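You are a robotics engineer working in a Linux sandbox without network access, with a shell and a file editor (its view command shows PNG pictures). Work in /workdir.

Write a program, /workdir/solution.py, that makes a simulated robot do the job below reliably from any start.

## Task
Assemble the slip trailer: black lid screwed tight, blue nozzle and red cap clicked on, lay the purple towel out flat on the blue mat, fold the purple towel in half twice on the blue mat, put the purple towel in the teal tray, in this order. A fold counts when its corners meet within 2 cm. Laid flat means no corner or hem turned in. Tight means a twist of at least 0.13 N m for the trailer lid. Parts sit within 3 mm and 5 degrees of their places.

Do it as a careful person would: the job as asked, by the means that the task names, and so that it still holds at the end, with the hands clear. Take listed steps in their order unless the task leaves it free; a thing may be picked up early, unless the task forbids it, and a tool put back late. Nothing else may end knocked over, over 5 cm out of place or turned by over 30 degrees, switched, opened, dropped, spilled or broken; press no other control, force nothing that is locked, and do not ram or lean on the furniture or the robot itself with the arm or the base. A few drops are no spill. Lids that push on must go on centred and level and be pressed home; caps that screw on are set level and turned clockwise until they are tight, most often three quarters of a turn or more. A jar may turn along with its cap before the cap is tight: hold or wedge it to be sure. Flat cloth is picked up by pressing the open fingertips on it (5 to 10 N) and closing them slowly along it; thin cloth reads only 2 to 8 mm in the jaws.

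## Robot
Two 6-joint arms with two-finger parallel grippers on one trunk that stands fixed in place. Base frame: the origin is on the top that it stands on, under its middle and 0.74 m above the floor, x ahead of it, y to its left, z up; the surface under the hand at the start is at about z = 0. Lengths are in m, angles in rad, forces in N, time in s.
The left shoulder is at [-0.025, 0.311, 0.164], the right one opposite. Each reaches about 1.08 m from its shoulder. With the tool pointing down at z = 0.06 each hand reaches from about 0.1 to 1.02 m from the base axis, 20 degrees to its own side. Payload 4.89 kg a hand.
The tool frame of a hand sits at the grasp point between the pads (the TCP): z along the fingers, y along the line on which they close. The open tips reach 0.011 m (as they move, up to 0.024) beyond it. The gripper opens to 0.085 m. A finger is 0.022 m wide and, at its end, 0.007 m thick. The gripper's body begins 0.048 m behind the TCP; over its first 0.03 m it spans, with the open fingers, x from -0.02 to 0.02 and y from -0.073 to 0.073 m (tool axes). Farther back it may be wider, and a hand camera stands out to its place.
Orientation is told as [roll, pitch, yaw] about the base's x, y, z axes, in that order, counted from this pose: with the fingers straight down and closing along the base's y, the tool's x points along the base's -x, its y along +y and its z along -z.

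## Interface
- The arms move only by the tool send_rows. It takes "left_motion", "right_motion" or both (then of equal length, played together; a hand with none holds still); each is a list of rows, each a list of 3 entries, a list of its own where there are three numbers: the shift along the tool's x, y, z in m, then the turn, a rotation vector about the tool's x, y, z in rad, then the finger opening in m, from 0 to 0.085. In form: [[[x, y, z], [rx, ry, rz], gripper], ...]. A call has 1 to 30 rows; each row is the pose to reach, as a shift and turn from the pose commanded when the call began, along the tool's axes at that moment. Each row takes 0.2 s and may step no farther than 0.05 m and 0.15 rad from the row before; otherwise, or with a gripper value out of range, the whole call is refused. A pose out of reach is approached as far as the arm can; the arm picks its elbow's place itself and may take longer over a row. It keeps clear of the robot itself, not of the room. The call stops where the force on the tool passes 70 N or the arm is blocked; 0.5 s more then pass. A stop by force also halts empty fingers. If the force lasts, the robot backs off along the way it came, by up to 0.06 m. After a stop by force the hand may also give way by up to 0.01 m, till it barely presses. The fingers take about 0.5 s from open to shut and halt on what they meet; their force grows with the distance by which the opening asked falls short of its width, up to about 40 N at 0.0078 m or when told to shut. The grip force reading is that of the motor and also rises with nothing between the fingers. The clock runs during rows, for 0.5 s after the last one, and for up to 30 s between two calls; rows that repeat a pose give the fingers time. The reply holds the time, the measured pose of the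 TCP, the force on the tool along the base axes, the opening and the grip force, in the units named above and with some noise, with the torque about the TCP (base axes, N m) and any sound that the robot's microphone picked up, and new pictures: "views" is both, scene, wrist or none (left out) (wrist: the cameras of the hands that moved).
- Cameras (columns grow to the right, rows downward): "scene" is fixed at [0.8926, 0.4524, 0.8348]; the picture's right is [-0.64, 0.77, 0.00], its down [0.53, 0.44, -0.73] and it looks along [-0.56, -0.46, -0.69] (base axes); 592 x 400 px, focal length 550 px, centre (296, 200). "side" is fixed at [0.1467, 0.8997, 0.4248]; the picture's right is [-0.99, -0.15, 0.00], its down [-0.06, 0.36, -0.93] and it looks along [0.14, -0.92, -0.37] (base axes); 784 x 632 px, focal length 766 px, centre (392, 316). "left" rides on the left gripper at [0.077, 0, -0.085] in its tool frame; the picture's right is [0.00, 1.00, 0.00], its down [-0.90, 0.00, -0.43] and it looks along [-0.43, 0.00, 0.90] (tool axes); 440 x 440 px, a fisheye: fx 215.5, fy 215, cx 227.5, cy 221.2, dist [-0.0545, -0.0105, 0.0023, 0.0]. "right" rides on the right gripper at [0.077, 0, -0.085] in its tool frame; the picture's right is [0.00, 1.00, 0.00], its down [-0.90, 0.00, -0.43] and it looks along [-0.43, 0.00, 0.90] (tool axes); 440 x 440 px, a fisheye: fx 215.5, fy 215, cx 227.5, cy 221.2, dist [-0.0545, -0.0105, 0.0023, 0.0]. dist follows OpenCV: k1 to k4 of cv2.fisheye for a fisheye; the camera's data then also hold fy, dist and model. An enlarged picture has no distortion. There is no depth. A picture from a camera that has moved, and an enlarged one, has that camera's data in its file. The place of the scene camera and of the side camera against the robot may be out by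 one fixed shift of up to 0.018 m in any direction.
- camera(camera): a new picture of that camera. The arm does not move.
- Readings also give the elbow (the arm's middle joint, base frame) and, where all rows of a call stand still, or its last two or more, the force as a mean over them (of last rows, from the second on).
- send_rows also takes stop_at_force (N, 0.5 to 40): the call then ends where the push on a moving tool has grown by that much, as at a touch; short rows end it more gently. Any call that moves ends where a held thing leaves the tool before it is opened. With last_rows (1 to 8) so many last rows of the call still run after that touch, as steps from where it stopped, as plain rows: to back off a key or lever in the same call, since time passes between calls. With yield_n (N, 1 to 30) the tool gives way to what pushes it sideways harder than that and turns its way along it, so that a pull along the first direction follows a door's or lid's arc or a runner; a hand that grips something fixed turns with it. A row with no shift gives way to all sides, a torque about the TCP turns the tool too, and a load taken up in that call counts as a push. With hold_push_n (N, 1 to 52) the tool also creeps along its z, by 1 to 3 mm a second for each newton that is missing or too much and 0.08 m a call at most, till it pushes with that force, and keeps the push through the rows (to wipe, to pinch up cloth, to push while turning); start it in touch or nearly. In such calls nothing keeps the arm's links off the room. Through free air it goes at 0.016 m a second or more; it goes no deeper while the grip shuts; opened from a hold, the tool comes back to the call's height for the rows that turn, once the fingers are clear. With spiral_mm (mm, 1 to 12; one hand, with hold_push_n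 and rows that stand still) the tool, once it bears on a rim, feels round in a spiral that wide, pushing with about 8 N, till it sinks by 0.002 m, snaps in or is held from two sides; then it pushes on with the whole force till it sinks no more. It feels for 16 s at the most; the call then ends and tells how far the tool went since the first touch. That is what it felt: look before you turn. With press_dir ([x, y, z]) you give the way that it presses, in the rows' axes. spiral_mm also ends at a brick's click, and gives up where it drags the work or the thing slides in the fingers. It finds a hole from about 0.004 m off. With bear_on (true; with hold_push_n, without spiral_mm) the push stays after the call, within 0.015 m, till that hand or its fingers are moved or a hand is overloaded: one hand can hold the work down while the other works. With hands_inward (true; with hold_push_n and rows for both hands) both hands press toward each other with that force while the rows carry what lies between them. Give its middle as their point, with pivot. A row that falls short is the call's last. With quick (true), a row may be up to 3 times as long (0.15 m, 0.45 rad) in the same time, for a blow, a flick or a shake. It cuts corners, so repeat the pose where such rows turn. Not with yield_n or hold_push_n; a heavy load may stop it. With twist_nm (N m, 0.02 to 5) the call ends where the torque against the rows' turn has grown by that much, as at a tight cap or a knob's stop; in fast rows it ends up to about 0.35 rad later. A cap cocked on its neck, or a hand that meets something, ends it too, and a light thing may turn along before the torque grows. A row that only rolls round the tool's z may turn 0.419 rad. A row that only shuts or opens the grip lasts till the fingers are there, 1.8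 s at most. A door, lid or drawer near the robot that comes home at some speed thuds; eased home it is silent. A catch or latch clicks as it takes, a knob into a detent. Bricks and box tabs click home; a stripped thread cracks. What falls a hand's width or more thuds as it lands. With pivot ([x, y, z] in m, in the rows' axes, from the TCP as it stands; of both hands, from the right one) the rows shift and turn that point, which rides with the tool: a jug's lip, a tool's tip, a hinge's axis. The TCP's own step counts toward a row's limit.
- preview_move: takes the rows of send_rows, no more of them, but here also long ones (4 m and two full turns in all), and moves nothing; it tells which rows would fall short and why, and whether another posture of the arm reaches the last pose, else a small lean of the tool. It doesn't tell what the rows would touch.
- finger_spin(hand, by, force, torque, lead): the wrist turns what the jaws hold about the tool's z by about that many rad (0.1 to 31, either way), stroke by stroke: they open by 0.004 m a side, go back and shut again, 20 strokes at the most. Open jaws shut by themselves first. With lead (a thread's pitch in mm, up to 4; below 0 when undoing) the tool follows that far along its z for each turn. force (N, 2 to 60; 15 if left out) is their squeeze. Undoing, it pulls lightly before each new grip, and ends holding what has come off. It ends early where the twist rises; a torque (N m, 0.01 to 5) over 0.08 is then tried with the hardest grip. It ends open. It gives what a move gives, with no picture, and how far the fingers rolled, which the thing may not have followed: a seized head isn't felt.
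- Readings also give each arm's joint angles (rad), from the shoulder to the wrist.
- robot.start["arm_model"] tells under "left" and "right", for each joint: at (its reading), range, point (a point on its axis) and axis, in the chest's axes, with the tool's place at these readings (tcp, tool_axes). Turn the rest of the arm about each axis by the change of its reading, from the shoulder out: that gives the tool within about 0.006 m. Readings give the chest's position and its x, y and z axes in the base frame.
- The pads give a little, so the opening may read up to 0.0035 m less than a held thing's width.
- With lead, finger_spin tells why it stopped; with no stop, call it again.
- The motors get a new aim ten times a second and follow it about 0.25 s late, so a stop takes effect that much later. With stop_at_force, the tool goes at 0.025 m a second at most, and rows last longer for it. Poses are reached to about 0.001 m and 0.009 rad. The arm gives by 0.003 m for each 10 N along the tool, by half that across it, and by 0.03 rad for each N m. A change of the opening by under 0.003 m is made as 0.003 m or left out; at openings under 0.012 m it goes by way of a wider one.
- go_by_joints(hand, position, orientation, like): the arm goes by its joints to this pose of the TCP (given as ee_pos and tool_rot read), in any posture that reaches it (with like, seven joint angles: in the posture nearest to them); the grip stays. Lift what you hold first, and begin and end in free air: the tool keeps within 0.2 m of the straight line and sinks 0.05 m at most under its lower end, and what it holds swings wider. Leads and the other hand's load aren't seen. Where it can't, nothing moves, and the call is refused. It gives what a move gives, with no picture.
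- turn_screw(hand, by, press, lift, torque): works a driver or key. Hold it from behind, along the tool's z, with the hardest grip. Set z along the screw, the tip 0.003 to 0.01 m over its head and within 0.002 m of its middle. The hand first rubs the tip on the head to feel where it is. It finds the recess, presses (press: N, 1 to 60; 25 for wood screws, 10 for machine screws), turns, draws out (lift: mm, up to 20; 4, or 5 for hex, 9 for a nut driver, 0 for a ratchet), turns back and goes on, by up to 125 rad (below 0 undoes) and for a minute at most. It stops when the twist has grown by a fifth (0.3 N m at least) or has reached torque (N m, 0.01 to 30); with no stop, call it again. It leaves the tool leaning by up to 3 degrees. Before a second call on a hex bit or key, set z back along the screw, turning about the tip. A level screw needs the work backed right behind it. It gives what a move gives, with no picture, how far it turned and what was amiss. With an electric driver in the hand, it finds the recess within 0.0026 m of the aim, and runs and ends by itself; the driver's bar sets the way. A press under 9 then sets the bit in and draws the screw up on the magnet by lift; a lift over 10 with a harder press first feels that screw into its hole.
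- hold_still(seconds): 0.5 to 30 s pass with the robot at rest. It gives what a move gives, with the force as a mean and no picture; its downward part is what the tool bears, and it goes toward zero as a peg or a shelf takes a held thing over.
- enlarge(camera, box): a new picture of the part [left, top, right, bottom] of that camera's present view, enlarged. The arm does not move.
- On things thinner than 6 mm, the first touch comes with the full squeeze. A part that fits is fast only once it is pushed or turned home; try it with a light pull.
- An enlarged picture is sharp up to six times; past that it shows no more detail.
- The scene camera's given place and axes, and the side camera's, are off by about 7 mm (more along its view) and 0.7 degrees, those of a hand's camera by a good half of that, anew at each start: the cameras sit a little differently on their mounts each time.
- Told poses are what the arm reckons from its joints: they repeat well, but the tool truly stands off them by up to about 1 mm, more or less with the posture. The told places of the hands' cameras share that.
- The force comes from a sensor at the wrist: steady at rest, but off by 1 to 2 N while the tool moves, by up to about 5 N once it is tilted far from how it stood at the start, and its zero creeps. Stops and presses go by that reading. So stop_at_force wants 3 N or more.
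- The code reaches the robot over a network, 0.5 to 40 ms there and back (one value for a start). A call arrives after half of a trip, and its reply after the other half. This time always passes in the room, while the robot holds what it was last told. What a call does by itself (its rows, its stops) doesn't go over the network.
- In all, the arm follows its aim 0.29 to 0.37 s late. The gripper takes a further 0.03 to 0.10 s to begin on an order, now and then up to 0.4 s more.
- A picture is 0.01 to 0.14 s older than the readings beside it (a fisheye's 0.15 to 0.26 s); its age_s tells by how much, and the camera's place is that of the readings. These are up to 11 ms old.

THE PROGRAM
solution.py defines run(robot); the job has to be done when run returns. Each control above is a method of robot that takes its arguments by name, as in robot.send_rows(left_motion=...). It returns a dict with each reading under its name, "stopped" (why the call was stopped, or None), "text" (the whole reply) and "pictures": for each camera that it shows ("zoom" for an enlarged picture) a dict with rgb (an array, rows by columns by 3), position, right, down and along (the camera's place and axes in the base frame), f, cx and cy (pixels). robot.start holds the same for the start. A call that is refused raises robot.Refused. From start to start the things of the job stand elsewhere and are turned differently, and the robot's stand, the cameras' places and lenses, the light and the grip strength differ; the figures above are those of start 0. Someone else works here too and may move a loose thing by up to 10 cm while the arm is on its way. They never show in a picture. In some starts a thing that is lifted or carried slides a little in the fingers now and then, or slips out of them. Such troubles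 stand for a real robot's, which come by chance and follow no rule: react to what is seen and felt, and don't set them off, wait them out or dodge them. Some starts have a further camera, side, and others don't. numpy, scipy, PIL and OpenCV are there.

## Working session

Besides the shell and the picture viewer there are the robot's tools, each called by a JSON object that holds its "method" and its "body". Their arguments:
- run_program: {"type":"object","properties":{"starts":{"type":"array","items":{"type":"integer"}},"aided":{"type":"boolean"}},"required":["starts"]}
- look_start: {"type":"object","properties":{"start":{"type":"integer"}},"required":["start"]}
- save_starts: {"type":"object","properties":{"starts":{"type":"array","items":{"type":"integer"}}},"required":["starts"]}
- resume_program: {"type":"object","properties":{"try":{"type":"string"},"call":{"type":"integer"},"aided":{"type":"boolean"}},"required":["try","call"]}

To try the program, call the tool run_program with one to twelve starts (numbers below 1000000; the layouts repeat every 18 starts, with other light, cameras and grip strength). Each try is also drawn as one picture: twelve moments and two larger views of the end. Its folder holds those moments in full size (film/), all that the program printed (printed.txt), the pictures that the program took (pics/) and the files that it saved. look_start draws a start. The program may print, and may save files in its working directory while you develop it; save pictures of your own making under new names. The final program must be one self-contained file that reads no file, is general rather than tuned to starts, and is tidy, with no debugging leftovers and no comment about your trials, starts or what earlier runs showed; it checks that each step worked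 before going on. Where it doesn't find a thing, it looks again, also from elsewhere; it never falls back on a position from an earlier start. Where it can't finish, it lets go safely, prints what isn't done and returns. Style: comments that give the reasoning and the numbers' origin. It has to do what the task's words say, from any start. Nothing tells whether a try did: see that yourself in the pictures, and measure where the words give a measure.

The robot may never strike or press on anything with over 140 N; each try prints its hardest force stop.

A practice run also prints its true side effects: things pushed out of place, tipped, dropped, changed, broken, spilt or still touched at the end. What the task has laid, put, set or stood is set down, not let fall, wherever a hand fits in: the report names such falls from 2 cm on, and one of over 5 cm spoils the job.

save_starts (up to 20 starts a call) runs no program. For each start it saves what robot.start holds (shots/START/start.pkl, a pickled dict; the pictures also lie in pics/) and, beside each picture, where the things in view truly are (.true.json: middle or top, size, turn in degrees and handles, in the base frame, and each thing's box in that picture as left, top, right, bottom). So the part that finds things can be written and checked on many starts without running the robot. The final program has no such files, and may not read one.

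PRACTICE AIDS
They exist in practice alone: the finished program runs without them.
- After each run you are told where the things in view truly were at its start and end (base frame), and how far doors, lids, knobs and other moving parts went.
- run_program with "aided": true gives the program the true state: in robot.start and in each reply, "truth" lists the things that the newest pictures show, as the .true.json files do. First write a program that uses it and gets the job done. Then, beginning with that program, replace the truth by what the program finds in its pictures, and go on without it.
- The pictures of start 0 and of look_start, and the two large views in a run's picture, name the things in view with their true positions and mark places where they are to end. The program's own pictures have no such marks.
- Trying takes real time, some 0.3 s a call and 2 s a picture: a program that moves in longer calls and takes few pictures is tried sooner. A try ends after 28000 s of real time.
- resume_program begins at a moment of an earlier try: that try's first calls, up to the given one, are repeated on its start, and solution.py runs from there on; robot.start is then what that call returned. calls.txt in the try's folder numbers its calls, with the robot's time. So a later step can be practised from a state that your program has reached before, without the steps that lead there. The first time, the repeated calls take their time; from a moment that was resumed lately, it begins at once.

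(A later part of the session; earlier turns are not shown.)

```bash
cd /workdir; python3 -c "
import pickle,json,glob
from PIL import Image
import numpy as np
for s in range(18):
    d=pickle.load(open(f'shots/{s}/start.pkl','rb'))
    print(s, list(d['pictures']), d['left_ee_pos'], d['right_ee_pos'], d['pictures']['scene']['position'], d['pictures']['scene']['rgb'].shape,d['pictures']['left']['rgb'].shape, d['pictures']['left']['f'], d.get('chest position'))
    seen={}
    for f in glob.glob(f'shots/{s}/pics/*.true.json'):
        t=json.load(open(f))
        for o in (t if isinstance(t,list) else t.get('things',[])):
            seen[o['name']]=o
    for n,o in seen.items():
        print('   ',{k:v for k,v in o.items() if k!='box'})
" | cut -c1-260
```

```text
0 ['scene', 'right', 'left', 'side'] [0.3882, -0.0047, 0.3631] [0.4351, -0.4145, 0.3046] [0.8926 0.4524 0.8348] (400, 592, 3) (440, 440, 3) 215.5 [-0.0001, -0.0001, 0.1639]
    {'name': 'slip trailer bottle', 'centre': [0.543, -0.162, 0.042], 'size': [0.052, 0.052, 0.084], 'yaw': 14.0, 'tilt': 0, 'foot_top_z': [0.0, 0.084]}
    {'name': 'trailer lid', 'centre': [0.409, -0.198, 0.013], 'size': [0.035, 0.035, 0.025], 'yaw': -108.0, 'tilt': 0, 'foot_top_z': [0.0, 0.025]}
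    {'name': 'trailer nozzle', 'centre': [0.233, -0.135, 0.007], 'size': [0.018, 0.018, 0.034], 'yaw': -75.0, 'tilt': 107, 'foot_top_z': [-0.007, 0.021]}
    {'name': 'nozzle cap', 'centre': [0.278, -0.233, 0.008], 'size': [0.015, 0.015, 0.02], 'yaw': 59.0, 'tilt': 90, 'foot_top_z': [0.0, 0.015]}
    {'name': 'purple towel', 'centre': [0.3, 0.172, 0.021], 'corners': [[0.402, 0.115, 0.003], [0.369, 0.257, 0.012], [0.239, 0.245, 0.012], [0.239, 0.075, 0.003]], 'top_z': 0.062, 'own_corners': [[0.219, 0.154, 0.003], [0.323, 0.248, 0.004], [0.432, 0.155, 0.
    {'name': 'blue mat', 'top': [0.42, 0.125, 0.0], 'size': [0.55, 0.48], 'yaw': -90.0}
    {'name': 'teal tray', 'centre': [0.489, -0.382, 0.02], 'size': [0.29, 0.23, 0.04], 'yaw': 5.0, 'tilt': 0, 'foot_top_z': [0.0, 0.04]}
1 ['scene', 'right', 'left', 'side'] [0.385, -0.0519, 0.3598] [0.4276, -0.5967, 0.2753] [ 1.024  -0.4763  0.79  ] (400, 592, 3) (440, 440, 3) 215.5 [-0.0001, 0.0, 0.164]
    {'name': 'slip trailer bottle', 'centre': [0.511, -0.189, 0.042], 'size': [0.052, 0.052, 0.084], 'yaw': -31.0, 'tilt': 0, 'foot_top_z': [0.0, 0.084]}
    {'name': 'trailer lid', 'centre': [0.213, -0.176, 0.013], 'size': [0.035, 0.035, 0.025], 'yaw': -91.0, 'tilt': 0, 'foot_top_z': [0.0, 0.025]}
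    {'name': 'trailer nozzle', 'centre': [0.337, -0.222, 0.007], 'size': [0.018, 0.018, 0.034], 'yaw': -31.0, 'tilt': 105, 'foot_top_z': [-0.009, 0.023]}
    {'name': 'nozzle cap', 'centre': [0.248, -0.225, 0.008], 'size': [0.015, 0.015, 0.02], 'yaw': 94.0, 'tilt': 90, 'foot_top_z': [0.0, 0.015]}
    {'name': 'purple towel', 'centre': [0.25, 0.172, 0.021], 'corners': [[0.352, 0.115, 0.003], [0.319, 0.257, 0.012], [0.189, 0.245, 0.012], [0.189, 0.075, 0.003]], 'top_z': 0.062, 'own_corners': [[0.169, 0.154, 0.003], [0.273, 0.248, 0.004], [0.382, 0.155, 0
    {'name': 'blue mat', 'top': [0.37, 0.125, 0.0], 'size': [0.55, 0.48], 'yaw': -90.0}
    {'name': 'teal tray', 'centre': [0.42, -0.414, 0.02], 'size': [0.29, 0.23, 0.04], 'yaw': 15.0, 'tilt': 0, 'foot_top_z': [0.0, 0.04]}
    {'name': 'round sponge', 'centre': [0.82, -0.46, 0.134], 'corners': [[0.854, -0.46, 0.138], [0.82, -0.426, 0.13], [0.786, -0.46, 0.138], [0.82, -0.494, 0.138]], 'top_z': 0.148}
2 ['scene', 'right', 'left', 'side'] [0.3852, -0.0525, 0.3475] [0.4401, -0.5482, 0.3431] [ 1.1642 -0.2274  0.7088] (400, 592, 3) (440, 440, 3) 215.5 [-0.0, -0.0001, 0.164]
    {'name': 'slip trailer bottle', 'centre': [0.579, -0.176, 0.042], 'size': [0.052, 0.052, 0.084], 'yaw': -90.0, 'tilt': 0, 'foot_top_z': [0.0, 0.084]}
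    {'name': 'trailer lid', 'centre': [0.358, -0.207, 0.013], 'size': [0.035, 0.035, 0.025], 'yaw': -66.0, 'tilt': 0, 'foot_top_z': [0.0, 0.025]}
    {'name': 'trailer nozzle', 'centre': [0.222, -0.265, 0.007], 'size': [0.018, 0.018, 0.034], 'yaw': 170.0, 'tilt': 107, 'foot_top_z': [-0.007, 0.021]}
    {'name': 'nozzle cap', 'centre': [0.487, -0.168, 0.008], 'size': [0.015, 0.015, 0.02], 'yaw': 136.0, 'tilt': 90, 'foot_top_z': [0.0, 0.015]}
    {'name': 'purple towel', 'centre': [0.3, 0.172, 0.021], 'corners': [[0.402, 0.115, 0.003], [0.369, 0.257, 0.012], [0.239, 0.245, 0.012], [0.239, 0.074, 0.003]], 'top_z': 0.062, 'own_corners': [[0.219, 0.154, 0.003], [0.323, 0.248, 0.004], [0.432, 0.155, 0.
    {'name': 'blue mat', 'top': [0.42, 0.125, 0.0], 'size': [0.55, 0.48], 'yaw': -90.0}
    {'name': 'teal tray', 'centre': [0.451, -0.405, 0.02], 'size': [0.29, 0.23, 0.04], 'yaw': 14.0, 'tilt': 0, 'foot_top_z': [0.0, 0.04]}
3 ['scene', 'right', 'left', 'side'] [0.5604, 0.0013, 0.3064] [0.4492, -0.4797, 0.2981] [ 0.8682 -0.4538  0.9235] (400, 592, 3) (440, 440, 3) 215.5 [-0.0001, -0.0, 0.1641]
    {'name': 'slip trailer bottle', 'centre': [0.501, -0.186, 0.042], 'size': [0.052, 0.052, 0.084], 'yaw': -41.0, 'tilt': 0, 'foot_top_z': [0.0, 0.084]}
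    {'name': 'trailer lid', 'centre': [0.402, -0.205, 0.013], 'size': [0.035, 0.035, 0.025], 'yaw': 78.0, 'tilt': 0, 'foot_top_z': [0.0, 0.025]}
    {'name': 'trailer nozzle', 'centre': [0.348, -0.168, 0.007], 'size': [0.018, 0.018, 0.034], 'yaw': 51.0, 'tilt': 107, 'foot_top_z': [-0.007, 0.021]}
    {'name': 'nozzle cap', 'centre': [0.301, -0.201, 0.008], 'size': [0.015, 0.015, 0.02], 'yaw': -13.0, 'tilt': 90, 'foot_top_z': [0.0, 0.015]}
    {'name': 'purple towel', 'centre': [0.3, 0.172, 0.021], 'corners': [[0.402, 0.115, 0.003], [0.369, 0.257, 0.012], [0.239, 0.245, 0.012], [0.239, 0.074, 0.003]], 'top_z': 0.062, 'own_corners': [[0.219, 0.154, 0.003], [0.323, 0.248, 0.004], [0.432, 0.155, 0.
    {'name': 'blue mat', 'top': [0.42, 0.125, 0.0], 'size': [0.55, 0.48], 'yaw': -90.0}
    {'name': 'teal tray', 'centre': [0.417, -0.397, 0.02], 'size': [0.29, 0.23, 0.04], 'yaw': 13.0, 'tilt': 0, 'foot_top_z': [0.0, 0.04]}
    {'name': 'clay pat', 'centre': [0.86, -0.275, 0.134], 'size': [0.052, 0.052, 0.028], 'yaw': -79.0, 'tilt': 0, 'foot_top_z': [0.12, 0.148]}
4 ['scene', 'right', 'left', 'side'] [0.561, -0.0141, 0.3141] [0.4279, -0.4617, 0.3538] [ 0.8976 -0.3344  0.9363] (400, 592, 3) (440, 440, 3) 215.5 [0.0003, 0.0002, 0.1641]
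    {'name': 'slip trailer bottle', 'centre': [0.427, -0.225, 0.042], 'size': [0.052, 0.052, 0.084], 'yaw': -122.0, 'tilt': 0, 'foot_top_z': [0.0, 0.084]}
    {'name': 'trailer lid', 'centre': [0.155, -0.22, 0.013], 'size': [0.035, 0.035, 0.025], 'yaw': -87.0, 'tilt': 0, 'foot_top_z': [0.0, 0.025]}
    {'name': 'trailer nozzle', 'centre': [0.309, -0.23, 0.007], 'size': [0.018, 0.018, 0.034], 'yaw': -28.0, 'tilt': 105, 'foot_top_z': [-0.009, 0.023]}
    {'name': 'nozzle cap', 'centre': [0.501, -0.227, 0.008], 'size': [0.015, 0.015, 0.02], 'yaw': 64.0, 'tilt': 90, 'foot_top_z': [0.0, 0.015]}
    {'name': 'purple towel', 'centre': [0.25, 0.122, 0.021], 'corners': [[0.352, 0.065, 0.003], [0.319, 0.207, 0.012], [0.189, 0.195, 0.012], [0.189, 0.025, 0.003]], 'top_z': 0.062, 'own_corners': [[0.169, 0.104, 0.003], [0.273, 0.198, 0.004], [0.382, 0.105, 0
    {'name': 'blue mat', 'top': [0.37, 0.075, 0.0], 'size': [0.55, 0.48], 'yaw': -90.0}
    {'name': 'teal tray', 'centre': [0.361, -0.447, 0.02], 'size': [0.29, 0.23, 0.04], 'yaw': -11.0, 'tilt': 0, 'foot_top_z': [0.0, 0.04]}
    {'name': 'clay pat', 'centre': [0.81, -0.4, 0.134], 'size': [0.052, 0.052, 0.028], 'yaw': -81.0, 'tilt': 0, 'foot_top_z': [0.12, 0.148]}
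5 ['scene', 'right', 'left', 'side'] [0.5607, -0.0097, 0.3354] [0.4076, -0.5966, 0.3014] [ 1.0647 -0.1844  0.7817] (400, 592, 3) (440, 440, 3) 215.5 [0.0001, 0.0, 0.164]
    {'name': 'slip trailer bottle', 'centre': [0.235, -0.223, 0.042], 'size': [0.052, 0.052, 0.084], 'yaw': 10.0, 'tilt': 0, 'foot_top_z': [0.0, 0.084]}
    {'name': 'trailer lid', 'centre': [0.553, -0.229, 0.013], 'size': [0.035, 0.035, 0.025], 'yaw': -9.0, 'tilt': 0, 'foot_top_z': [0.0, 0.025]}
    {'name': 'trailer nozzle', 'centre': [0.389, -0.249, 0.007], 'size': [0.018, 0.018, 0.034], 'yaw': -22.0, 'tilt': 105, 'foot_top_z': [-0.009, 0.023]}
    {'name': 'nozzle cap', 'centre': [0.485, -0.272, 0.008], 'size': [0.015, 0.015, 0.02], 'yaw': 161.0, 'tilt': 90, 'foot_top_z': [0.0, 0.015]}
    {'name': 'purple towel', 'centre': [0.25, 0.122, 0.021], 'corners': [[0.352, 0.065, 0.003], [0.319, 0.207, 0.012], [0.189, 0.195, 0.012], [0.189, 0.025, 0.003]], 'top_z': 0.062, 'own_corners': [[0.169, 0.104, 0.003], [0.273, 0.198, 0.004], [0.382, 0.105, 0
    {'name': 'blue mat', 'top': [0.37, 0.075, 0.0], 'size': [0.55, 0.48], 'yaw': -90.0}
    {'name': 'teal tray', 'centre': [0.339, -0.437, 0.02], 'size': [0.29, 0.23, 0.04], 'yaw': 6.0, 'tilt': 0, 'foot_top_z': [0.0, 0.04]}
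    {'name': 'clay pat', 'centre': [0.81, -0.325, 0.134], 'size': [0.052, 0.052, 0.028], 'yaw': -79.0, 'tilt': 0, 'foot_top_z': [0.12, 0.148]}
6 ['scene', 'right', 'left', 'side'] [0.3876, -0.026, 0.3646] [0.4495, -0.4856, 0.3092] [1.088  0.2401 0.7168] (400, 592, 3) (440, 440, 3) 215.5 [0.0002, 0.0, 0.164]
    {'name': 'slip trailer bottle', 'centre': [0.625, -0.283, 0.042], 'size': [0.052, 0.052, 0.084], 'yaw': 106.0, 'tilt': 0, 'foot_top_z': [0.0, 0.084]}
    {'name': 'trailer lid', 'centre': [0.452, -0.262, 0.013], 'size': [0.035, 0.035, 0.025], 'yaw': 144.0, 'tilt': 0, 'foot_top_z': [0.0, 0.025]}
    {'name': 'trailer nozzle', 'centre': [0.363, -0.27, 0.007], 'size': [0.018, 0.018, 0.034], 'yaw': 154.0, 'tilt': 107, 'foot_top_z': [-0.007, 0.021]}
    {'name': 'nozzle cap', 'centre': [0.515, -0.31, 0.008], 'size': [0.015, 0.015, 0.02], 'yaw': 6.0, 'tilt': 90, 'foot_top_z': [0.0, 0.015]}
    {'name': 'purple towel', 'centre': [0.3, 0.072, 0.021], 'corners': [[0.402, 0.015, 0.003], [0.369, 0.157, 0.012], [0.239, 0.145, 0.012], [0.239, -0.026, 0.003]], 'top_z': 0.062, 'own_corners': [[0.219, 0.054, 0.003], [0.323, 0.148, 0.004], [0.432, 0.055, 0
    {'name': 'blue mat', 'top': [0.42, 0.025, 0.0], 'size': [0.55, 0.48], 'yaw': -90.0}
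    {'name': 'teal tray', 'centre': [0.343, -0.499, 0.02], 'size': [0.29, 0.23, 0.04], 'yaw': 19.0, 'tilt': 0, 'foot_top_z': [0.0, 0.04]}
    {'name': 'clay pat', 'centre': [0.86, -0.45, 0.134], 'size': [0.052, 0.052, 0.028], 'yaw': -81.0, 'tilt': 0, 'foot_top_z': [0.12, 0.148]}
7 ['scene', 'right', 'left', 'side'] [0.386, -0.0459, 0.3304] [0.4127, -0.4271, 0.3313] [1.0153 0.2674 0.7989] (400, 592, 3) (440, 440, 3) 215.5 [-0.0, 0.0001, 0.1641]
    {'name': 'slip trailer bottle', 'centre': [0.562, -0.212, 0.042], 'size': [0.052, 0.052, 0.084], 'yaw': -61.0, 'tilt': 0, 'foot_top_z': [0.0, 0.084]}
    {'name': 'trailer lid', 'centre': [0.438, -0.245, 0.013], 'size': [0.035, 0.035, 0.025], 'yaw': -55.0, 'tilt': 0, 'foot_top_z': [0.0, 0.025]}
    {'name': 'trailer nozzle', 'centre': [0.335, -0.245, 0.007], 'size': [0.018, 0.018, 0.034], 'yaw': -90.0, 'tilt': 107, 'foot_top_z': [-0.007, 0.021]}
    {'name': 'nozzle cap', 'centre': [0.179, -0.233, 0.008], 'size': [0.015, 0.015, 0.02], 'yaw': -171.0, 'tilt': 90, 'foot_top_z': [0.0, 0.015]}
    {'name': 'purple towel', 'centre': [0.3, 0.122, 0.021], 'corners': [[0.402, 0.065, 0.003], [0.369, 0.207, 0.012], [0.239, 0.195, 0.012], [0.239, 0.024, 0.003]], 'top_z': 0.062, 'own_corners': [[0.219, 0.104, 0.003], [0.323, 0.198, 0.004], [0.432, 0.105, 0.
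    {'name': 'blue mat', 'top': [0.42, 0.075, 0.0], 'size': [0.55, 0.48], 'yaw': -90.0}
    {'name': 'teal tray', 'centre': [0.364, -0.431, 0.02], 'size': [0.29, 0.23, 0.04], 'yaw': -11.0, 'tilt': 0, 'foot_top_z': [0.0, 0.04]}
8 ['scene', 'right', 'left', 'side'] [0.5604, 0.0133, 0.3455] [0.5078, -0.3874, 0.3436] [1.1607 0.0581 0.8272] (400, 592, 3) (440, 440, 3) 215.5 [0.0002, -0.0001, 0.1639]
    {'name': 'slip trailer bottle', 'centre': [0.584, -0.116, 0.042], 'size': [0.052, 0.052, 0.084], 'yaw': 92.0, 'tilt': 0, 'foot_top_z': [0.0, 0.084]}
    {'name': 'trailer lid', 'centre': [0.16, -0.069, 0.013], 'size': [0.035, 0.035, 0.025], 'yaw': 109.0, 'tilt': 0, 'foot_top_z': [0.0, 0.025]}
    {'name': 'trailer nozzle', 'centre': [0.245, -0.153, 0.007], 'size': [0.018, 0.018, 0.034], 'yaw': -60.0, 'tilt': 107, 'foot_top_z': [-0.007, 0.021]}
    {'name': 'nozzle cap', 'centre': [0.453, -0.114, 0.008], 'size': [0.015, 0.015, 0.02], 'yaw': -153.0, 'tilt': 90, 'foot_top_z': [0.0, 0.015]}
    {'name': 'purple towel', 'centre': [0.3, 0.222, 0.021], 'corners': [[0.402, 0.165, 0.003], [0.369, 0.307, 0.012], [0.239, 0.295, 0.012], [0.239, 0.124, 0.003]], 'top_z': 0.062, 'own_corners': [[0.219, 0.204, 0.003], [0.323, 0.298, 0.004], [0.432, 0.205, 0.
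    {'name': 'blue mat', 'top': [0.42, 0.175, 0.0], 'size': [0.55, 0.48], 'yaw': -90.0}
    {'name': 'teal tray', 'centre': [0.527, -0.344, 0.02], 'size': [0.29, 0.23, 0.04], 'yaw': -26.0, 'tilt': 0, 'foot_top_z': [0.0, 0.04]}
    {'name': 'clay pat', 'centre': [0.86, -0.225, 0.134], 'size': [0.052, 0.052, 0.028], 'yaw': -79.0, 'tilt': 0, 'foot_top_z': [0.12, 0.148]}
    {'name': 'round sponge', 'centre': [0.87, -0.41, 0.134], 'corners': [[0.904, -0.41, 0.138], [0.87, -0.376, 0.13], [0.836, -0.41, 0.138], [0.87, -0.444, 0.138]], 'top_z': 0.148}
9 ['scene', 'right', 'left', 'side'] [0.5611, -0.0126, 0.3303] [0.5048, -0.6032, 0.3134] [ 0.9511 -0.5878  0.7889] (400, 592, 3) (440, 440, 3) 215.5 [0.0001, -0.0, 0.164]
    {'name': 'slip trailer bottle', 'centre': [0.577, -0.177, 0.042], 'size': [0.052, 0.052, 0.084], 'yaw': -120.0, 'tilt': 0, 'foot_top_z': [0.0, 0.084]}
    {'name': 'trailer lid', 'centre': [0.484, -0.202, 0.013], 'size': [0.035, 0.035, 0.025], 'yaw': 88.0, 'tilt': 0, 'foot_top_z': [0.0, 0.025]}
    {'name': 'trailer nozzle', 'centre': [0.269, -0.23, 0.007], 'size': [0.018, 0.018, 0.034], 'yaw': -109.0, 'tilt': 107, 'foot_top_z': [-0.007, 0.021]}
    {'name': 'nozzle cap', 'centre': [0.358, -0.189, 0.008], 'size': [0.015, 0.015, 0.02], 'yaw': 177.0, 'tilt': 90, 'foot_top_z': [0.0, 0.015]}
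    {'name': 'purple towel', 'centre': [0.3, 0.172, 0.021], 'corners': [[0.402, 0.115, 0.003], [0.369, 0.257, 0.012], [0.239, 0.245, 0.012], [0.239, 0.074, 0.003]], 'top_z': 0.062, 'own_corners': [[0.219, 0.154, 0.003], [0.323, 0.248, 0.004], [0.432, 0.155, 0.
    {'name': 'blue mat', 'top': [0.42, 0.125, 0.0], 'size': [0.55, 0.48], 'yaw': -90.0}
    {'name': 'teal tray', 'centre': [0.41, -0.389, 0.02], 'size': [0.29, 0.23, 0.04], 'yaw': 2.0, 'tilt': 0, 'foot_top_z': [0.0, 0.04]}
    {'name': 'clay pat', 'centre': [0.86, -0.275, 0.134], 'size': [0.052, 0.052, 0.028], 'yaw': -79.0, 'tilt': 0, 'foot_top_z': [0.12, 0.148]}
    {'name': 'round sponge', 'centre': [0.87, -0.46, 0.134], 'corners': [[0.904, -0.46, 0.138], [0.87, -0.426, 0.13], [0.836, -0.46, 0.138], [0.87, -0.494, 0.138]], 'top_z': 0.148}
10 ['scene', 'right', 'left', 'side'] [0.4712, -0.0571, 0.2633] [0.416, -0.6094, 0.3542] [ 0.7701 -0.641   0.9008] (400, 592, 3) (440, 440, 3) 215.5 [-0.0001, -0.0, 0.164]
    {'name': 'slip trailer bottle', 'centre': [0.557, -0.267, 0.042], 'size': [0.052, 0.052, 0.084], 'yaw': -80.0, 'tilt': 0, 'foot_top_z': [0.0, 0.084]}
    {'name': 'trailer lid', 'centre': [0.434, -0.293, 0.013], 'size': [0.035, 0.035, 0.025], 'yaw': -106.0, 'tilt': 0, 'foot_top_z': [0.0, 0.025]}
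    {'name': 'trailer nozzle', 'centre': [0.37, -0.292, 0.007], 'size': [0.018, 0.018, 0.034], 'yaw': -89.0, 'tilt': 107, 'foot_top_z': [-0.007, 0.021]}
    {'name': 'nozzle cap', 'centre': [0.268, -0.334, 0.008], 'size': [0.015, 0.015, 0.02], 'yaw': -165.0, 'tilt': 90, 'foot_top_z': [0.0, 0.015]}
    {'name': 'purple towel', 'centre': [0.25, 0.072, 0.021], 'corners': [[0.352, 0.015, 0.003], [0.319, 0.157, 0.012], [0.189, 0.145, 0.012], [0.189, -0.025, 0.003]], 'top_z': 0.062, 'own_corners': [[0.169, 0.054, 0.003], [0.273, 0.148, 0.004], [0.382, 0.055, 
    {'name': 'blue mat', 'top': [0.37, 0.025, 0.0], 'size': [0.55, 0.48], 'yaw': -90.0}
    {'name': 'teal tray', 'centre': [0.316, -0.5, 0.02], 'size': [0.29, 0.23, 0.04], 'yaw': -7.0, 'tilt': 0, 'foot_top_z': [0.0, 0.04]}
    {'name': 'clay pat', 'centre': [0.81, -0.3, 0.134], 'size': [0.051, 0.053, 0.028], 'yaw': -79.0, 'tilt': 0, 'foot_top_z': [0.12, 0.148]}
11 ['scene', 'right', 'left', 'side'] [0.3837, -0.0591, 0.3565] [0.4487, -0.4719, 0.3506] [ 1.1476 -0.0557  0.7637] (400, 592, 3) (440, 440, 3) 215.5 [-0.0, 0.0, 0.164]
    {'name': 'slip trailer bottle', 'centre': [0.305, -0.176, 0.042], 'size': [0.052, 0.052, 0.084], 'yaw': -87.0, 'tilt': 0, 'foot_top_z': [0.0, 0.084]}
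    {'name': 'trailer lid', 'centre': [0.515, -0.187, 0.013], 'size': [0.035, 0.035, 0.025], 'yaw': -126.0, 'tilt': 0, 'foot_top_z': [0.0, 0.025]}
    {'name': 'trailer nozzle', 'centre': [0.213, -0.283, 0.007], 'size': [0.018, 0.018, 0.034], 'yaw': -98.0, 'tilt': 107, 'foot_top_z': [-0.007, 0.021]}
    {'name': 'nozzle cap', 'centre': [0.462, -0.167, 0.008], 'size': [0.015, 0.015, 0.02], 'yaw': 176.0, 'tilt': 90, 'foot_top_z': [0.0, 0.015]}
    {'name': 'purple towel', 'centre': [0.3, 0.172, 0.021], 'corners': [[0.402, 0.115, 0.003], [0.369, 0.257, 0.012], [0.239, 0.245, 0.012], [0.239, 0.074, 0.003]], 'top_z': 0.062, 'own_corners': [[0.219, 0.154, 0.003], [0.323, 0.248, 0.004], [0.432, 0.155, 0.
    {'name': 'blue mat', 'top': [0.42, 0.125, 0.0], 'size': [0.55, 0.48], 'yaw': -90.0}
    {'name': 'teal tray', 'centre': [0.499, -0.397, 0.02], 'size': [0.29, 0.23, 0.04], 'yaw': 3.0, 'tilt': 0, 'foot_top_z': [0.0, 0.04]}
12 ['scene', 'right', 'left', 'side'] [0.561, -0.0012, 0.3098] [0.496, -0.5846, 0.2982] [ 0.98   -0.0048  0.8805] (400, 592, 3) (440, 440, 3) 215.5 [0.0001, 0.0001, 0.164]
    {'name': 'slip trailer bottle', 'centre': [0.412, -0.202, 0.042], 'size': [0.052, 0.052, 0.084], 'yaw': -40.0, 'tilt': 0, 'foot_top_z': [0.0, 0.084]}
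    {'name': 'trailer lid', 'centre': [0.564, -0.235, 0.013], 'size': [0.035, 0.035, 0.025], 'yaw': -45.0, 'tilt': 0, 'foot_top_z': [0.0, 0.025]}
    {'name': 'trailer nozzle', 'centre': [0.271, -0.261, 0.007], 'size': [0.018, 0.018, 0.034], 'yaw': 71.0, 'tilt': 107, 'foot_top_z': [-0.007, 0.021]}
    {'name': 'nozzle cap', 'centre': [0.481, -0.23, 0.008], 'size': [0.015, 0.015, 0.02], 'yaw': -109.0, 'tilt': 90, 'foot_top_z': [0.0, 0.015]}
    {'name': 'purple towel', 'centre': [0.25, 0.122, 0.021], 'corners': [[0.352, 0.065, 0.003], [0.319, 0.207, 0.012], [0.189, 0.195, 0.012], [0.189, 0.024, 0.003]], 'top_z': 0.062, 'own_corners': [[0.169, 0.104, 0.003], [0.273, 0.198, 0.004], [0.382, 0.105, 0
    {'name': 'blue mat', 'top': [0.37, 0.075, 0.0], 'size': [0.55, 0.48], 'yaw': -90.0}
    {'name': 'teal tray', 'centre': [0.459, -0.417, 0.02], 'size': [0.29, 0.23, 0.04], 'yaw': -2.0, 'tilt': 0, 'foot_top_z': [0.0, 0.04]}
    {'name': 'round sponge', 'centre': [0.82, -0.51, 0.134], 'corners': [[0.854, -0.51, 0.138], [0.82, -0.476, 0.13], [0.786, -0.51, 0.138], [0.82, -0.544, 0.138]], 'top_z': 0.148}
    {'name': 'clay pat', 'centre': [0.81, -0.325, 0.134], 'size': [0.052, 0.052, 0.028], 'yaw': -79.0, 'tilt': 0, 'foot_top_z': [0.12, 0.148]}
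13 ['scene', 'right', 'left', 'side'] [0.3849, -0.0521, 0.3388] [0.6535, -0.2824, 0.2725] [ 0.1863 -0.8764  0.8054] (400, 592, 3) (440, 440, 3) 215.5 [-0.0001, 0.0, 0.1641]
    {'name': 'slip trailer bottle', 'centre': [0.547, -0.265, 0.042], 'size': [0.052, 0.052, 0.084], 'yaw': -45.0, 'tilt': 0, 'foot_top_z': [0.0, 0.084]}
    {'name': 'trailer lid', 'centre': [0.442, -0.273, 0.013], 'size': [0.035, 0.035, 0.025], 'yaw': -2.0, 'tilt': 0, 'foot_top_z': [0.0, 0.025]}
    {'name': 'trailer nozzle', 'centre': [0.277, -0.293, 0.007], 'size': [0.018, 0.018, 0.034], 'yaw': -9.0, 'tilt': 107, 'foot_top_z': [-0.007, 0.021]}
    {'name': 'nozzle cap', 'centre': [0.166, -0.289, 0.008], 'size': [0.015, 0.015, 0.02], 'yaw': -148.0, 'tilt': 90, 'foot_top_z': [0.0, 0.015]}
    {'name': 'purple towel', 'centre': [0.25, 0.072, 0.021], 'corners': [[0.352, 0.015, 0.003], [0.319, 0.157, 0.012], [0.189, 0.145, 0.012], [0.189, -0.025, 0.003]], 'top_z': 0.062, 'own_corners': [[0.169, 0.054, 0.003], [0.273, 0.148, 0.004], [0.382, 0.055, 
    {'name': 'blue mat', 'top': [0.37, 0.025, 0.0], 'size': [0.55, 0.48], 'yaw': -90.0}
    {'name': 'teal tray', 'top': [0.312, -0.505, 0.004], 'size': [0.218, 0.278], 'yaw': -89.0}
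    {'name': 'clay pat', 'centre': [0.81, -0.45, 0.134], 'size': [0.052, 0.052, 0.028], 'yaw': -81.0, 'tilt': 0, 'foot_top_z': [0.12, 0.148]}
    {'name': 'clay scale tare button', 'centre': [0.945, -0.324, 0.139], 'handles': [[0.945, -0.324, 0.141]], 'moves': 'slides', 'axis': [0.0, 0.0, -1.0], 'now': -0.0, 'shut_open': [0.0, 0.002]}
    {'name': 'round sponge', 'centre': [0.82, -0.56, 0.134], 'corners': [[0.854, -0.56, 0.138], [0.82, -0.526, 0.13], [0.786, -0.56, 0.138], [0.82, -0.594, 0.138]], 'top_z': 0.148}
    {'name': 'clay scale', 'centre': [1.0, -0.41, 0.129], 'size': [0.17, 0.22, 0.018], 'yaw': 180.0, 'tilt': 0, 'foot_top_z': [0.12, 0.138]}
14 ['scene', 'right', 'left', 'side'] [0.561, -0.0305, 0.3344] [0.4212, -0.611, 0.2851] [0.588  0.651  0.6628] (400, 592, 3) (440, 440, 3) 215.5 [-0.0001, 0.0002, 0.1641]
    {'name': 'slip trailer bottle', 'centre': [0.384, -0.231, 0.042], 'size': [0.052, 0.052, 0.084], 'yaw': -91.0, 'tilt': 0, 'foot_top_z': [0.0, 0.084]}
    {'name': 'trailer lid', 'centre': [0.245, -0.283, 0.013], 'size': [0.035, 0.035, 0.025], 'yaw': -71.0, 'tilt': 0, 'foot_top_z': [0.0, 0.025]}
    {'name': 'trailer nozzle', 'centre': [0.182, -0.213, 0.007], 'size': [0.018, 0.018, 0.034], 'yaw': -64.0, 'tilt': 107, 'foot_top_z': [-0.007, 0.021]}
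    {'name': 'nozzle cap', 'centre': [0.114, -0.266, 0.008], 'size': [0.015, 0.015, 0.02], 'yaw': 71.0, 'tilt': 90, 'foot_top_z': [0.0, 0.015]}
    {'name': 'purple towel', 'centre': [0.25, 0.122, 0.021], 'corners': [[0.352, 0.065, 0.003], [0.319, 0.207, 0.012], [0.189, 0.195, 0.012], [0.189, 0.025, 0.003]], 'top_z': 0.062, 'own_corners': [[0.169, 0.104, 0.003], [0.273, 0.198, 0.004], [0.382, 0.105, 0
    {'name': 'blue mat', 'top': [0.37, 0.075, 0.0], 'size': [0.55, 0.48], 'yaw': -90.0}
    {'name': 'teal tray', 'centre': [0.409, -0.452, 0.02], 'size': [0.29, 0.23, 0.04], 'yaw': -4.0, 'tilt': 0, 'foot_top_z': [0.0, 0.04]}
    {'name': 'clay pat', 'centre': [0.81, -0.325, 0.134], 'size': [0.052, 0.052, 0.028], 'yaw': -79.0, 'tilt': 0, 'foot_top_z': [0.12, 0.148]}
    {'name': 'round sponge', 'centre': [0.82, -0.51, 0.134], 'corners': [[0.854, -0.51, 0.138], [0.82, -0.476, 0.13], [0.786, -0.51, 0.138], [0.82, -0.544, 0.138]], 'top_z': 0.148}
15 ['scene', 'right', 'left', 'side'] [0.5605, 0.0313, 0.2685] [0.5287, -0.4806, 0.2696] [ 1.0646 -0.1097  0.7034] (400, 592, 3) (440, 440, 3) 215.5 [-0.0001, -0.0, 0.1642]
    {'name': 'slip trailer bottle', 'centre': [0.119, -0.085, 0.042], 'size': [0.052, 0.052, 0.084], 'yaw': -110.0, 'tilt': 0, 'foot_top_z': [0.0, 0.084]}
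    {'name': 'trailer lid', 'centre': [0.21, -0.16, 0.013], 'size': [0.035, 0.035, 0.025], 'yaw': -161.0, 'tilt': 0, 'foot_top_z': [0.0, 0.025]}
    {'name': 'trailer nozzle', 'centre': [0.499, -0.137, 0.007], 'size': [0.018, 0.018, 0.034], 'yaw': -173.0, 'tilt': 107, 'foot_top_z': [-0.007, 0.021]}
    {'name': 'nozzle cap', 'centre': [0.309, -0.167, 0.008], 'size': [0.015, 0.015, 0.02], 'yaw': 119.0, 'tilt': 90, 'foot_top_z': [0.0, 0.015]}
    {'name': 'purple towel', 'centre': [0.25, 0.222, 0.021], 'corners': [[0.352, 0.165, 0.003], [0.319, 0.307, 0.012], [0.189, 0.295, 0.012], [0.189, 0.125, 0.003]], 'top_z': 0.062, 'own_corners': [[0.169, 0.204, 0.003], [0.273, 0.298, 0.004], [0.382, 0.205, 0
    {'name': 'blue mat', 'top': [0.37, 0.175, 0.0], 'size': [0.55, 0.48], 'yaw': -90.0}
    {'name': 'teal tray', 'centre': [0.315, -0.351, 0.02], 'size': [0.29, 0.23, 0.04], 'yaw': 10.0, 'tilt': 0, 'foot_top_z': [0.0, 0.04]}
    {'name': 'round sponge', 'centre': [0.82, -0.41, 0.134], 'corners': [[0.854, -0.41, 0.138], [0.82, -0.376, 0.13], [0.786, -0.41, 0.138], [0.82, -0.444, 0.138]], 'top_z': 0.148}
    {'name': 'clay pat', 'centre': [0.81, -0.225, 0.134], 'size': [0.052, 0.052, 0.028], 'yaw': -79.0, 'tilt': 0, 'foot_top_z': [0.12, 0.148]}
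    {'name': 'tile press die tray', 'centre': [0.92, -0.612, 0.141], 'handles': [[0.92, -0.522, 0.145]], 'moves': 'slides', 'axis': [0.0, 1.0, 0.0], 'now': 0.0, 'shut_open': [0.0, 0.115]}
    {'name': 'word stamp', 'centre': [0.79, -0.81, 0.149], 'size': [0.044, 0.028, 0.058], 'yaw': -175.0, 'tilt': 0, 'foot_top_z': [0.12, 0.178]}
16 ['scene', 'right', 'left', 'side'] [0.5602, 0.031, 0.3394] [0.5379, -0.5995, 0.296] [ 0.7847 -0.6178  0.8894] (400, 592, 3) (440, 440, 3) 215.5 [-0.0, 0.0, 0.1639]
    {'name': 'slip trailer bottle', 'centre': [0.53, -0.169, 0.042], 'size': [0.052, 0.052, 0.084], 'yaw': 169.0, 'tilt': 0, 'foot_top_z': [0.0, 0.084]}
    {'name': 'trailer lid', 'centre': [0.407, -0.199, 0.013], 'size': [0.035, 0.035, 0.025], 'yaw': 144.0, 'tilt': 0, 'foot_top_z': [0.0, 0.025]}
    {'name': 'trailer nozzle', 'centre': [0.257, -0.175, 0.007], 'size': [0.018, 0.018, 0.034], 'yaw': -163.0, 'tilt': 107, 'foot_top_z': [-0.007, 0.021]}
    {'name': 'nozzle cap', 'centre': [0.475, -0.21, 0.008], 'size': [0.015, 0.015, 0.02], 'yaw': -83.0, 'tilt': 90, 'foot_top_z': [0.0, 0.015]}
    {'name': 'purple towel', 'centre': [0.3, 0.172, 0.021], 'corners': [[0.402, 0.115, 0.003], [0.369, 0.257, 0.012], [0.239, 0.245, 0.012], [0.239, 0.074, 0.003]], 'top_z': 0.062, 'own_corners': [[0.219, 0.154, 0.003], [0.323, 0.248, 0.004], [0.432, 0.155, 0.
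    {'name': 'blue mat', 'top': [0.42, 0.125, 0.0], 'size': [0.55, 0.48], 'yaw': -90.0}
    {'name': 'teal tray', 'centre': [0.33, -0.395, 0.02], 'size': [0.29, 0.23, 0.04], 'yaw': -4.0, 'tilt': 0, 'foot_top_z': [0.0, 0.04]}
    {'name': 'round sponge', 'centre': [0.87, -0.46, 0.134], 'corners': [[0.904, -0.46, 0.138], [0.87, -0.426, 0.13], [0.836, -0.46, 0.138], [0.87, -0.494, 0.138]], 'top_z': 0.148}
    {'name': 'word stamp', 'centre': [0.84, -0.86, 0.149], 'size': [0.044, 0.028, 0.058], 'yaw': -175.0, 'tilt': 0, 'foot_top_z': [0.12, 0.178]}
    {'name': 'clay pat', 'centre': [0.86, -0.35, 0.134], 'size': [0.052, 0.052, 0.028], 'yaw': -81.0, 'tilt': 0, 'foot_top_z': [0.12, 0.148]}
17 ['scene', 'right', 'left', 'side'] [0.3879, -0.0003, 0.3665] [0.4417, -0.608, 0.2806] [0.9335 0.1639 0.904 ] (400, 592, 3) (440, 440, 3) 215.5 [-0.0002, -0.0, 0.1641]
    {'name': 'slip trailer bottle', 'centre': [0.583, -0.319, 0.042], 'size': [0.052, 0.052, 0.084], 'yaw': 60.0, 'tilt': 0, 'foot_top_z': [0.0, 0.084]}
    {'name': 'trailer lid', 'centre': [0.441, -0.272, 0.013], 'size': [0.035, 0.035, 0.025], 'yaw': 137.0, 'tilt': 0, 'foot_top_z': [0.0, 0.025]}
    {'name': 'trailer nozzle', 'centre': [0.352, -0.26, 0.007], 'size': [0.018, 0.018, 0.034], 'yaw': 149.0, 'tilt': 107, 'foot_top_z': [-0.007, 0.021]}
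    {'name': 'nozzle cap', 'centre': [0.321, -0.328, 0.008], 'size': [0.015, 0.015, 0.02], 'yaw': -3.0, 'tilt': 90, 'foot_top_z': [0.0, 0.015]}
    {'name': 'purple towel', 'centre': [0.3, 0.072, 0.021], 'corners': [[0.402, 0.015, 0.003], [0.369, 0.157, 0.012], [0.239, 0.145, 0.012], [0.239, -0.025, 0.003]], 'top_z': 0.062, 'own_corners': [[0.219, 0.054, 0.003], [0.323, 0.148, 0.004], [0.432, 0.055, 0
    {'name': 'blue mat', 'top': [0.42, 0.025, 0.0], 'size': [0.55, 0.48], 'yaw': -90.0}
    {'name': 'teal tray', 'centre': [0.369, -0.48, 0.02], 'size': [0.29, 0.23, 0.04], 'yaw': 4.0, 'tilt': 0, 'foot_top_z': [0.0, 0.04]}
```

```bash
cd /workdir; mkdir -p v; python3 -c "
import pickle
from PIL import Image
import numpy as np
for name,rng in (('a',range(0,9)),('b',range(9,18))):
    W=Image.new('RGB',(592*3,400*3))
    for i,s in enumerate(rng):
        d=pickle.load(open(f'shots/{s}/start.pkl','rb'))
        W.paste(Image.fromarray(d['pictures']['scene']['rgb']),((i%3)*592,(i//3)*400))
    W.save(f'v/scenes_{name}.png')
"
python3 -c "
import json
for s in range(18):
    t=json.load(open(f'/workdir/shots/{s}/pics/000_scene.true.json'))
    m=[o for o in t['things'] if o['name']=='blue mat'][0]
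    for o in t['things']:
        if o['name']=='purple towel':
            import numpy as np
            print(s, np.round(np.array(o['own_corners'])-np.array(m['top']),3).tolist(), o['lies_open'])
"
```

```text
0 [[-0.201, 0.029, 0.003], [-0.097, 0.123, 0.004], [0.012, 0.03, 0.003], [-0.181, -0.05, 0.003]] 0.29
1 [[-0.201, 0.029, 0.003], [-0.097, 0.123, 0.004], [0.012, 0.03, 0.003], [-0.181, -0.05, 0.003]] 0.29
2 [[-0.201, 0.029, 0.003], [-0.097, 0.123, 0.004], [0.012, 0.03, 0.003], [-0.181, -0.051, 0.003]] 0.29
3 [[-0.201, 0.029, 0.003], [-0.097, 0.123, 0.004], [0.012, 0.03, 0.003], [-0.181, -0.051, 0.003]] 0.29
4 [[-0.201, 0.029, 0.003], [-0.097, 0.123, 0.004], [0.012, 0.03, 0.003], [-0.181, -0.05, 0.003]] 0.29
5 [[-0.201, 0.029, 0.003], [-0.097, 0.123, 0.004], [0.012, 0.03, 0.003], [-0.181, -0.05, 0.003]] 0.29
6 [[-0.201, 0.029, 0.003], [-0.097, 0.123, 0.004], [0.012, 0.03, 0.003], [-0.181, -0.051, 0.003]] 0.29
7 [[-0.201, 0.029, 0.003], [-0.097, 0.123, 0.004], [0.012, 0.03, 0.003], [-0.181, -0.051, 0.003]] 0.29
8 [[-0.201, 0.029, 0.003], [-0.097, 0.123, 0.004], [0.012, 0.03, 0.003], [-0.181, -0.051, 0.003]] 0.29
9 [[-0.201, 0.029, 0.003], [-0.097, 0.123, 0.004], [0.012, 0.03, 0.003], [-0.181, -0.051, 0.003]] 0.29
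10 [[-0.201, 0.029, 0.003], [-0.097, 0.123, 0.004], [0.012, 0.03, 0.003], [-0.181, -0.05, 0.003]] 0.29
11 [[-0.201, 0.029, 0.003], [-0.097, 0.123, 0.004], [0.012, 0.03, 0.003], [-0.181, -0.051, 0.003]] 0.29
12 [[-0.201, 0.029, 0.003], [-0.097, 0.123, 0.004], [0.012, 0.03, 0.003], [-0.181, -0.051, 0.003]] 0.29
13 [[-0.201, 0.029, 0.003], [-0.097, 0.123, 0.004], [0.012, 0.03, 0.003], [-0.181, -0.05, 0.003]] 0.29
14 [[-0.201, 0.029, 0.003], [-0.097, 0.123, 0.004], [0.012, 0.03, 0.003], [-0.181, -0.05, 0.003]] 0.29
15 [[-0.201, 0.029, 0.003], [-0.097, 0.123, 0.004], [0.012, 0.03, 0.003], [-0.181, -0.05, 0.003]] 0.29
16 [[-0.201, 0.029, 0.003], [-0.097, 0.123, 0.004], [0.012, 0.03, 0.003], [-0.181, -0.051, 0.003]] 0.29
17 [[-0.201, 0.029, 0.003], [-0.097, 0.123, 0.004], [0.012, 0.03, 0.003], [-0.181, -0.05, 0.003]] 0.29
```

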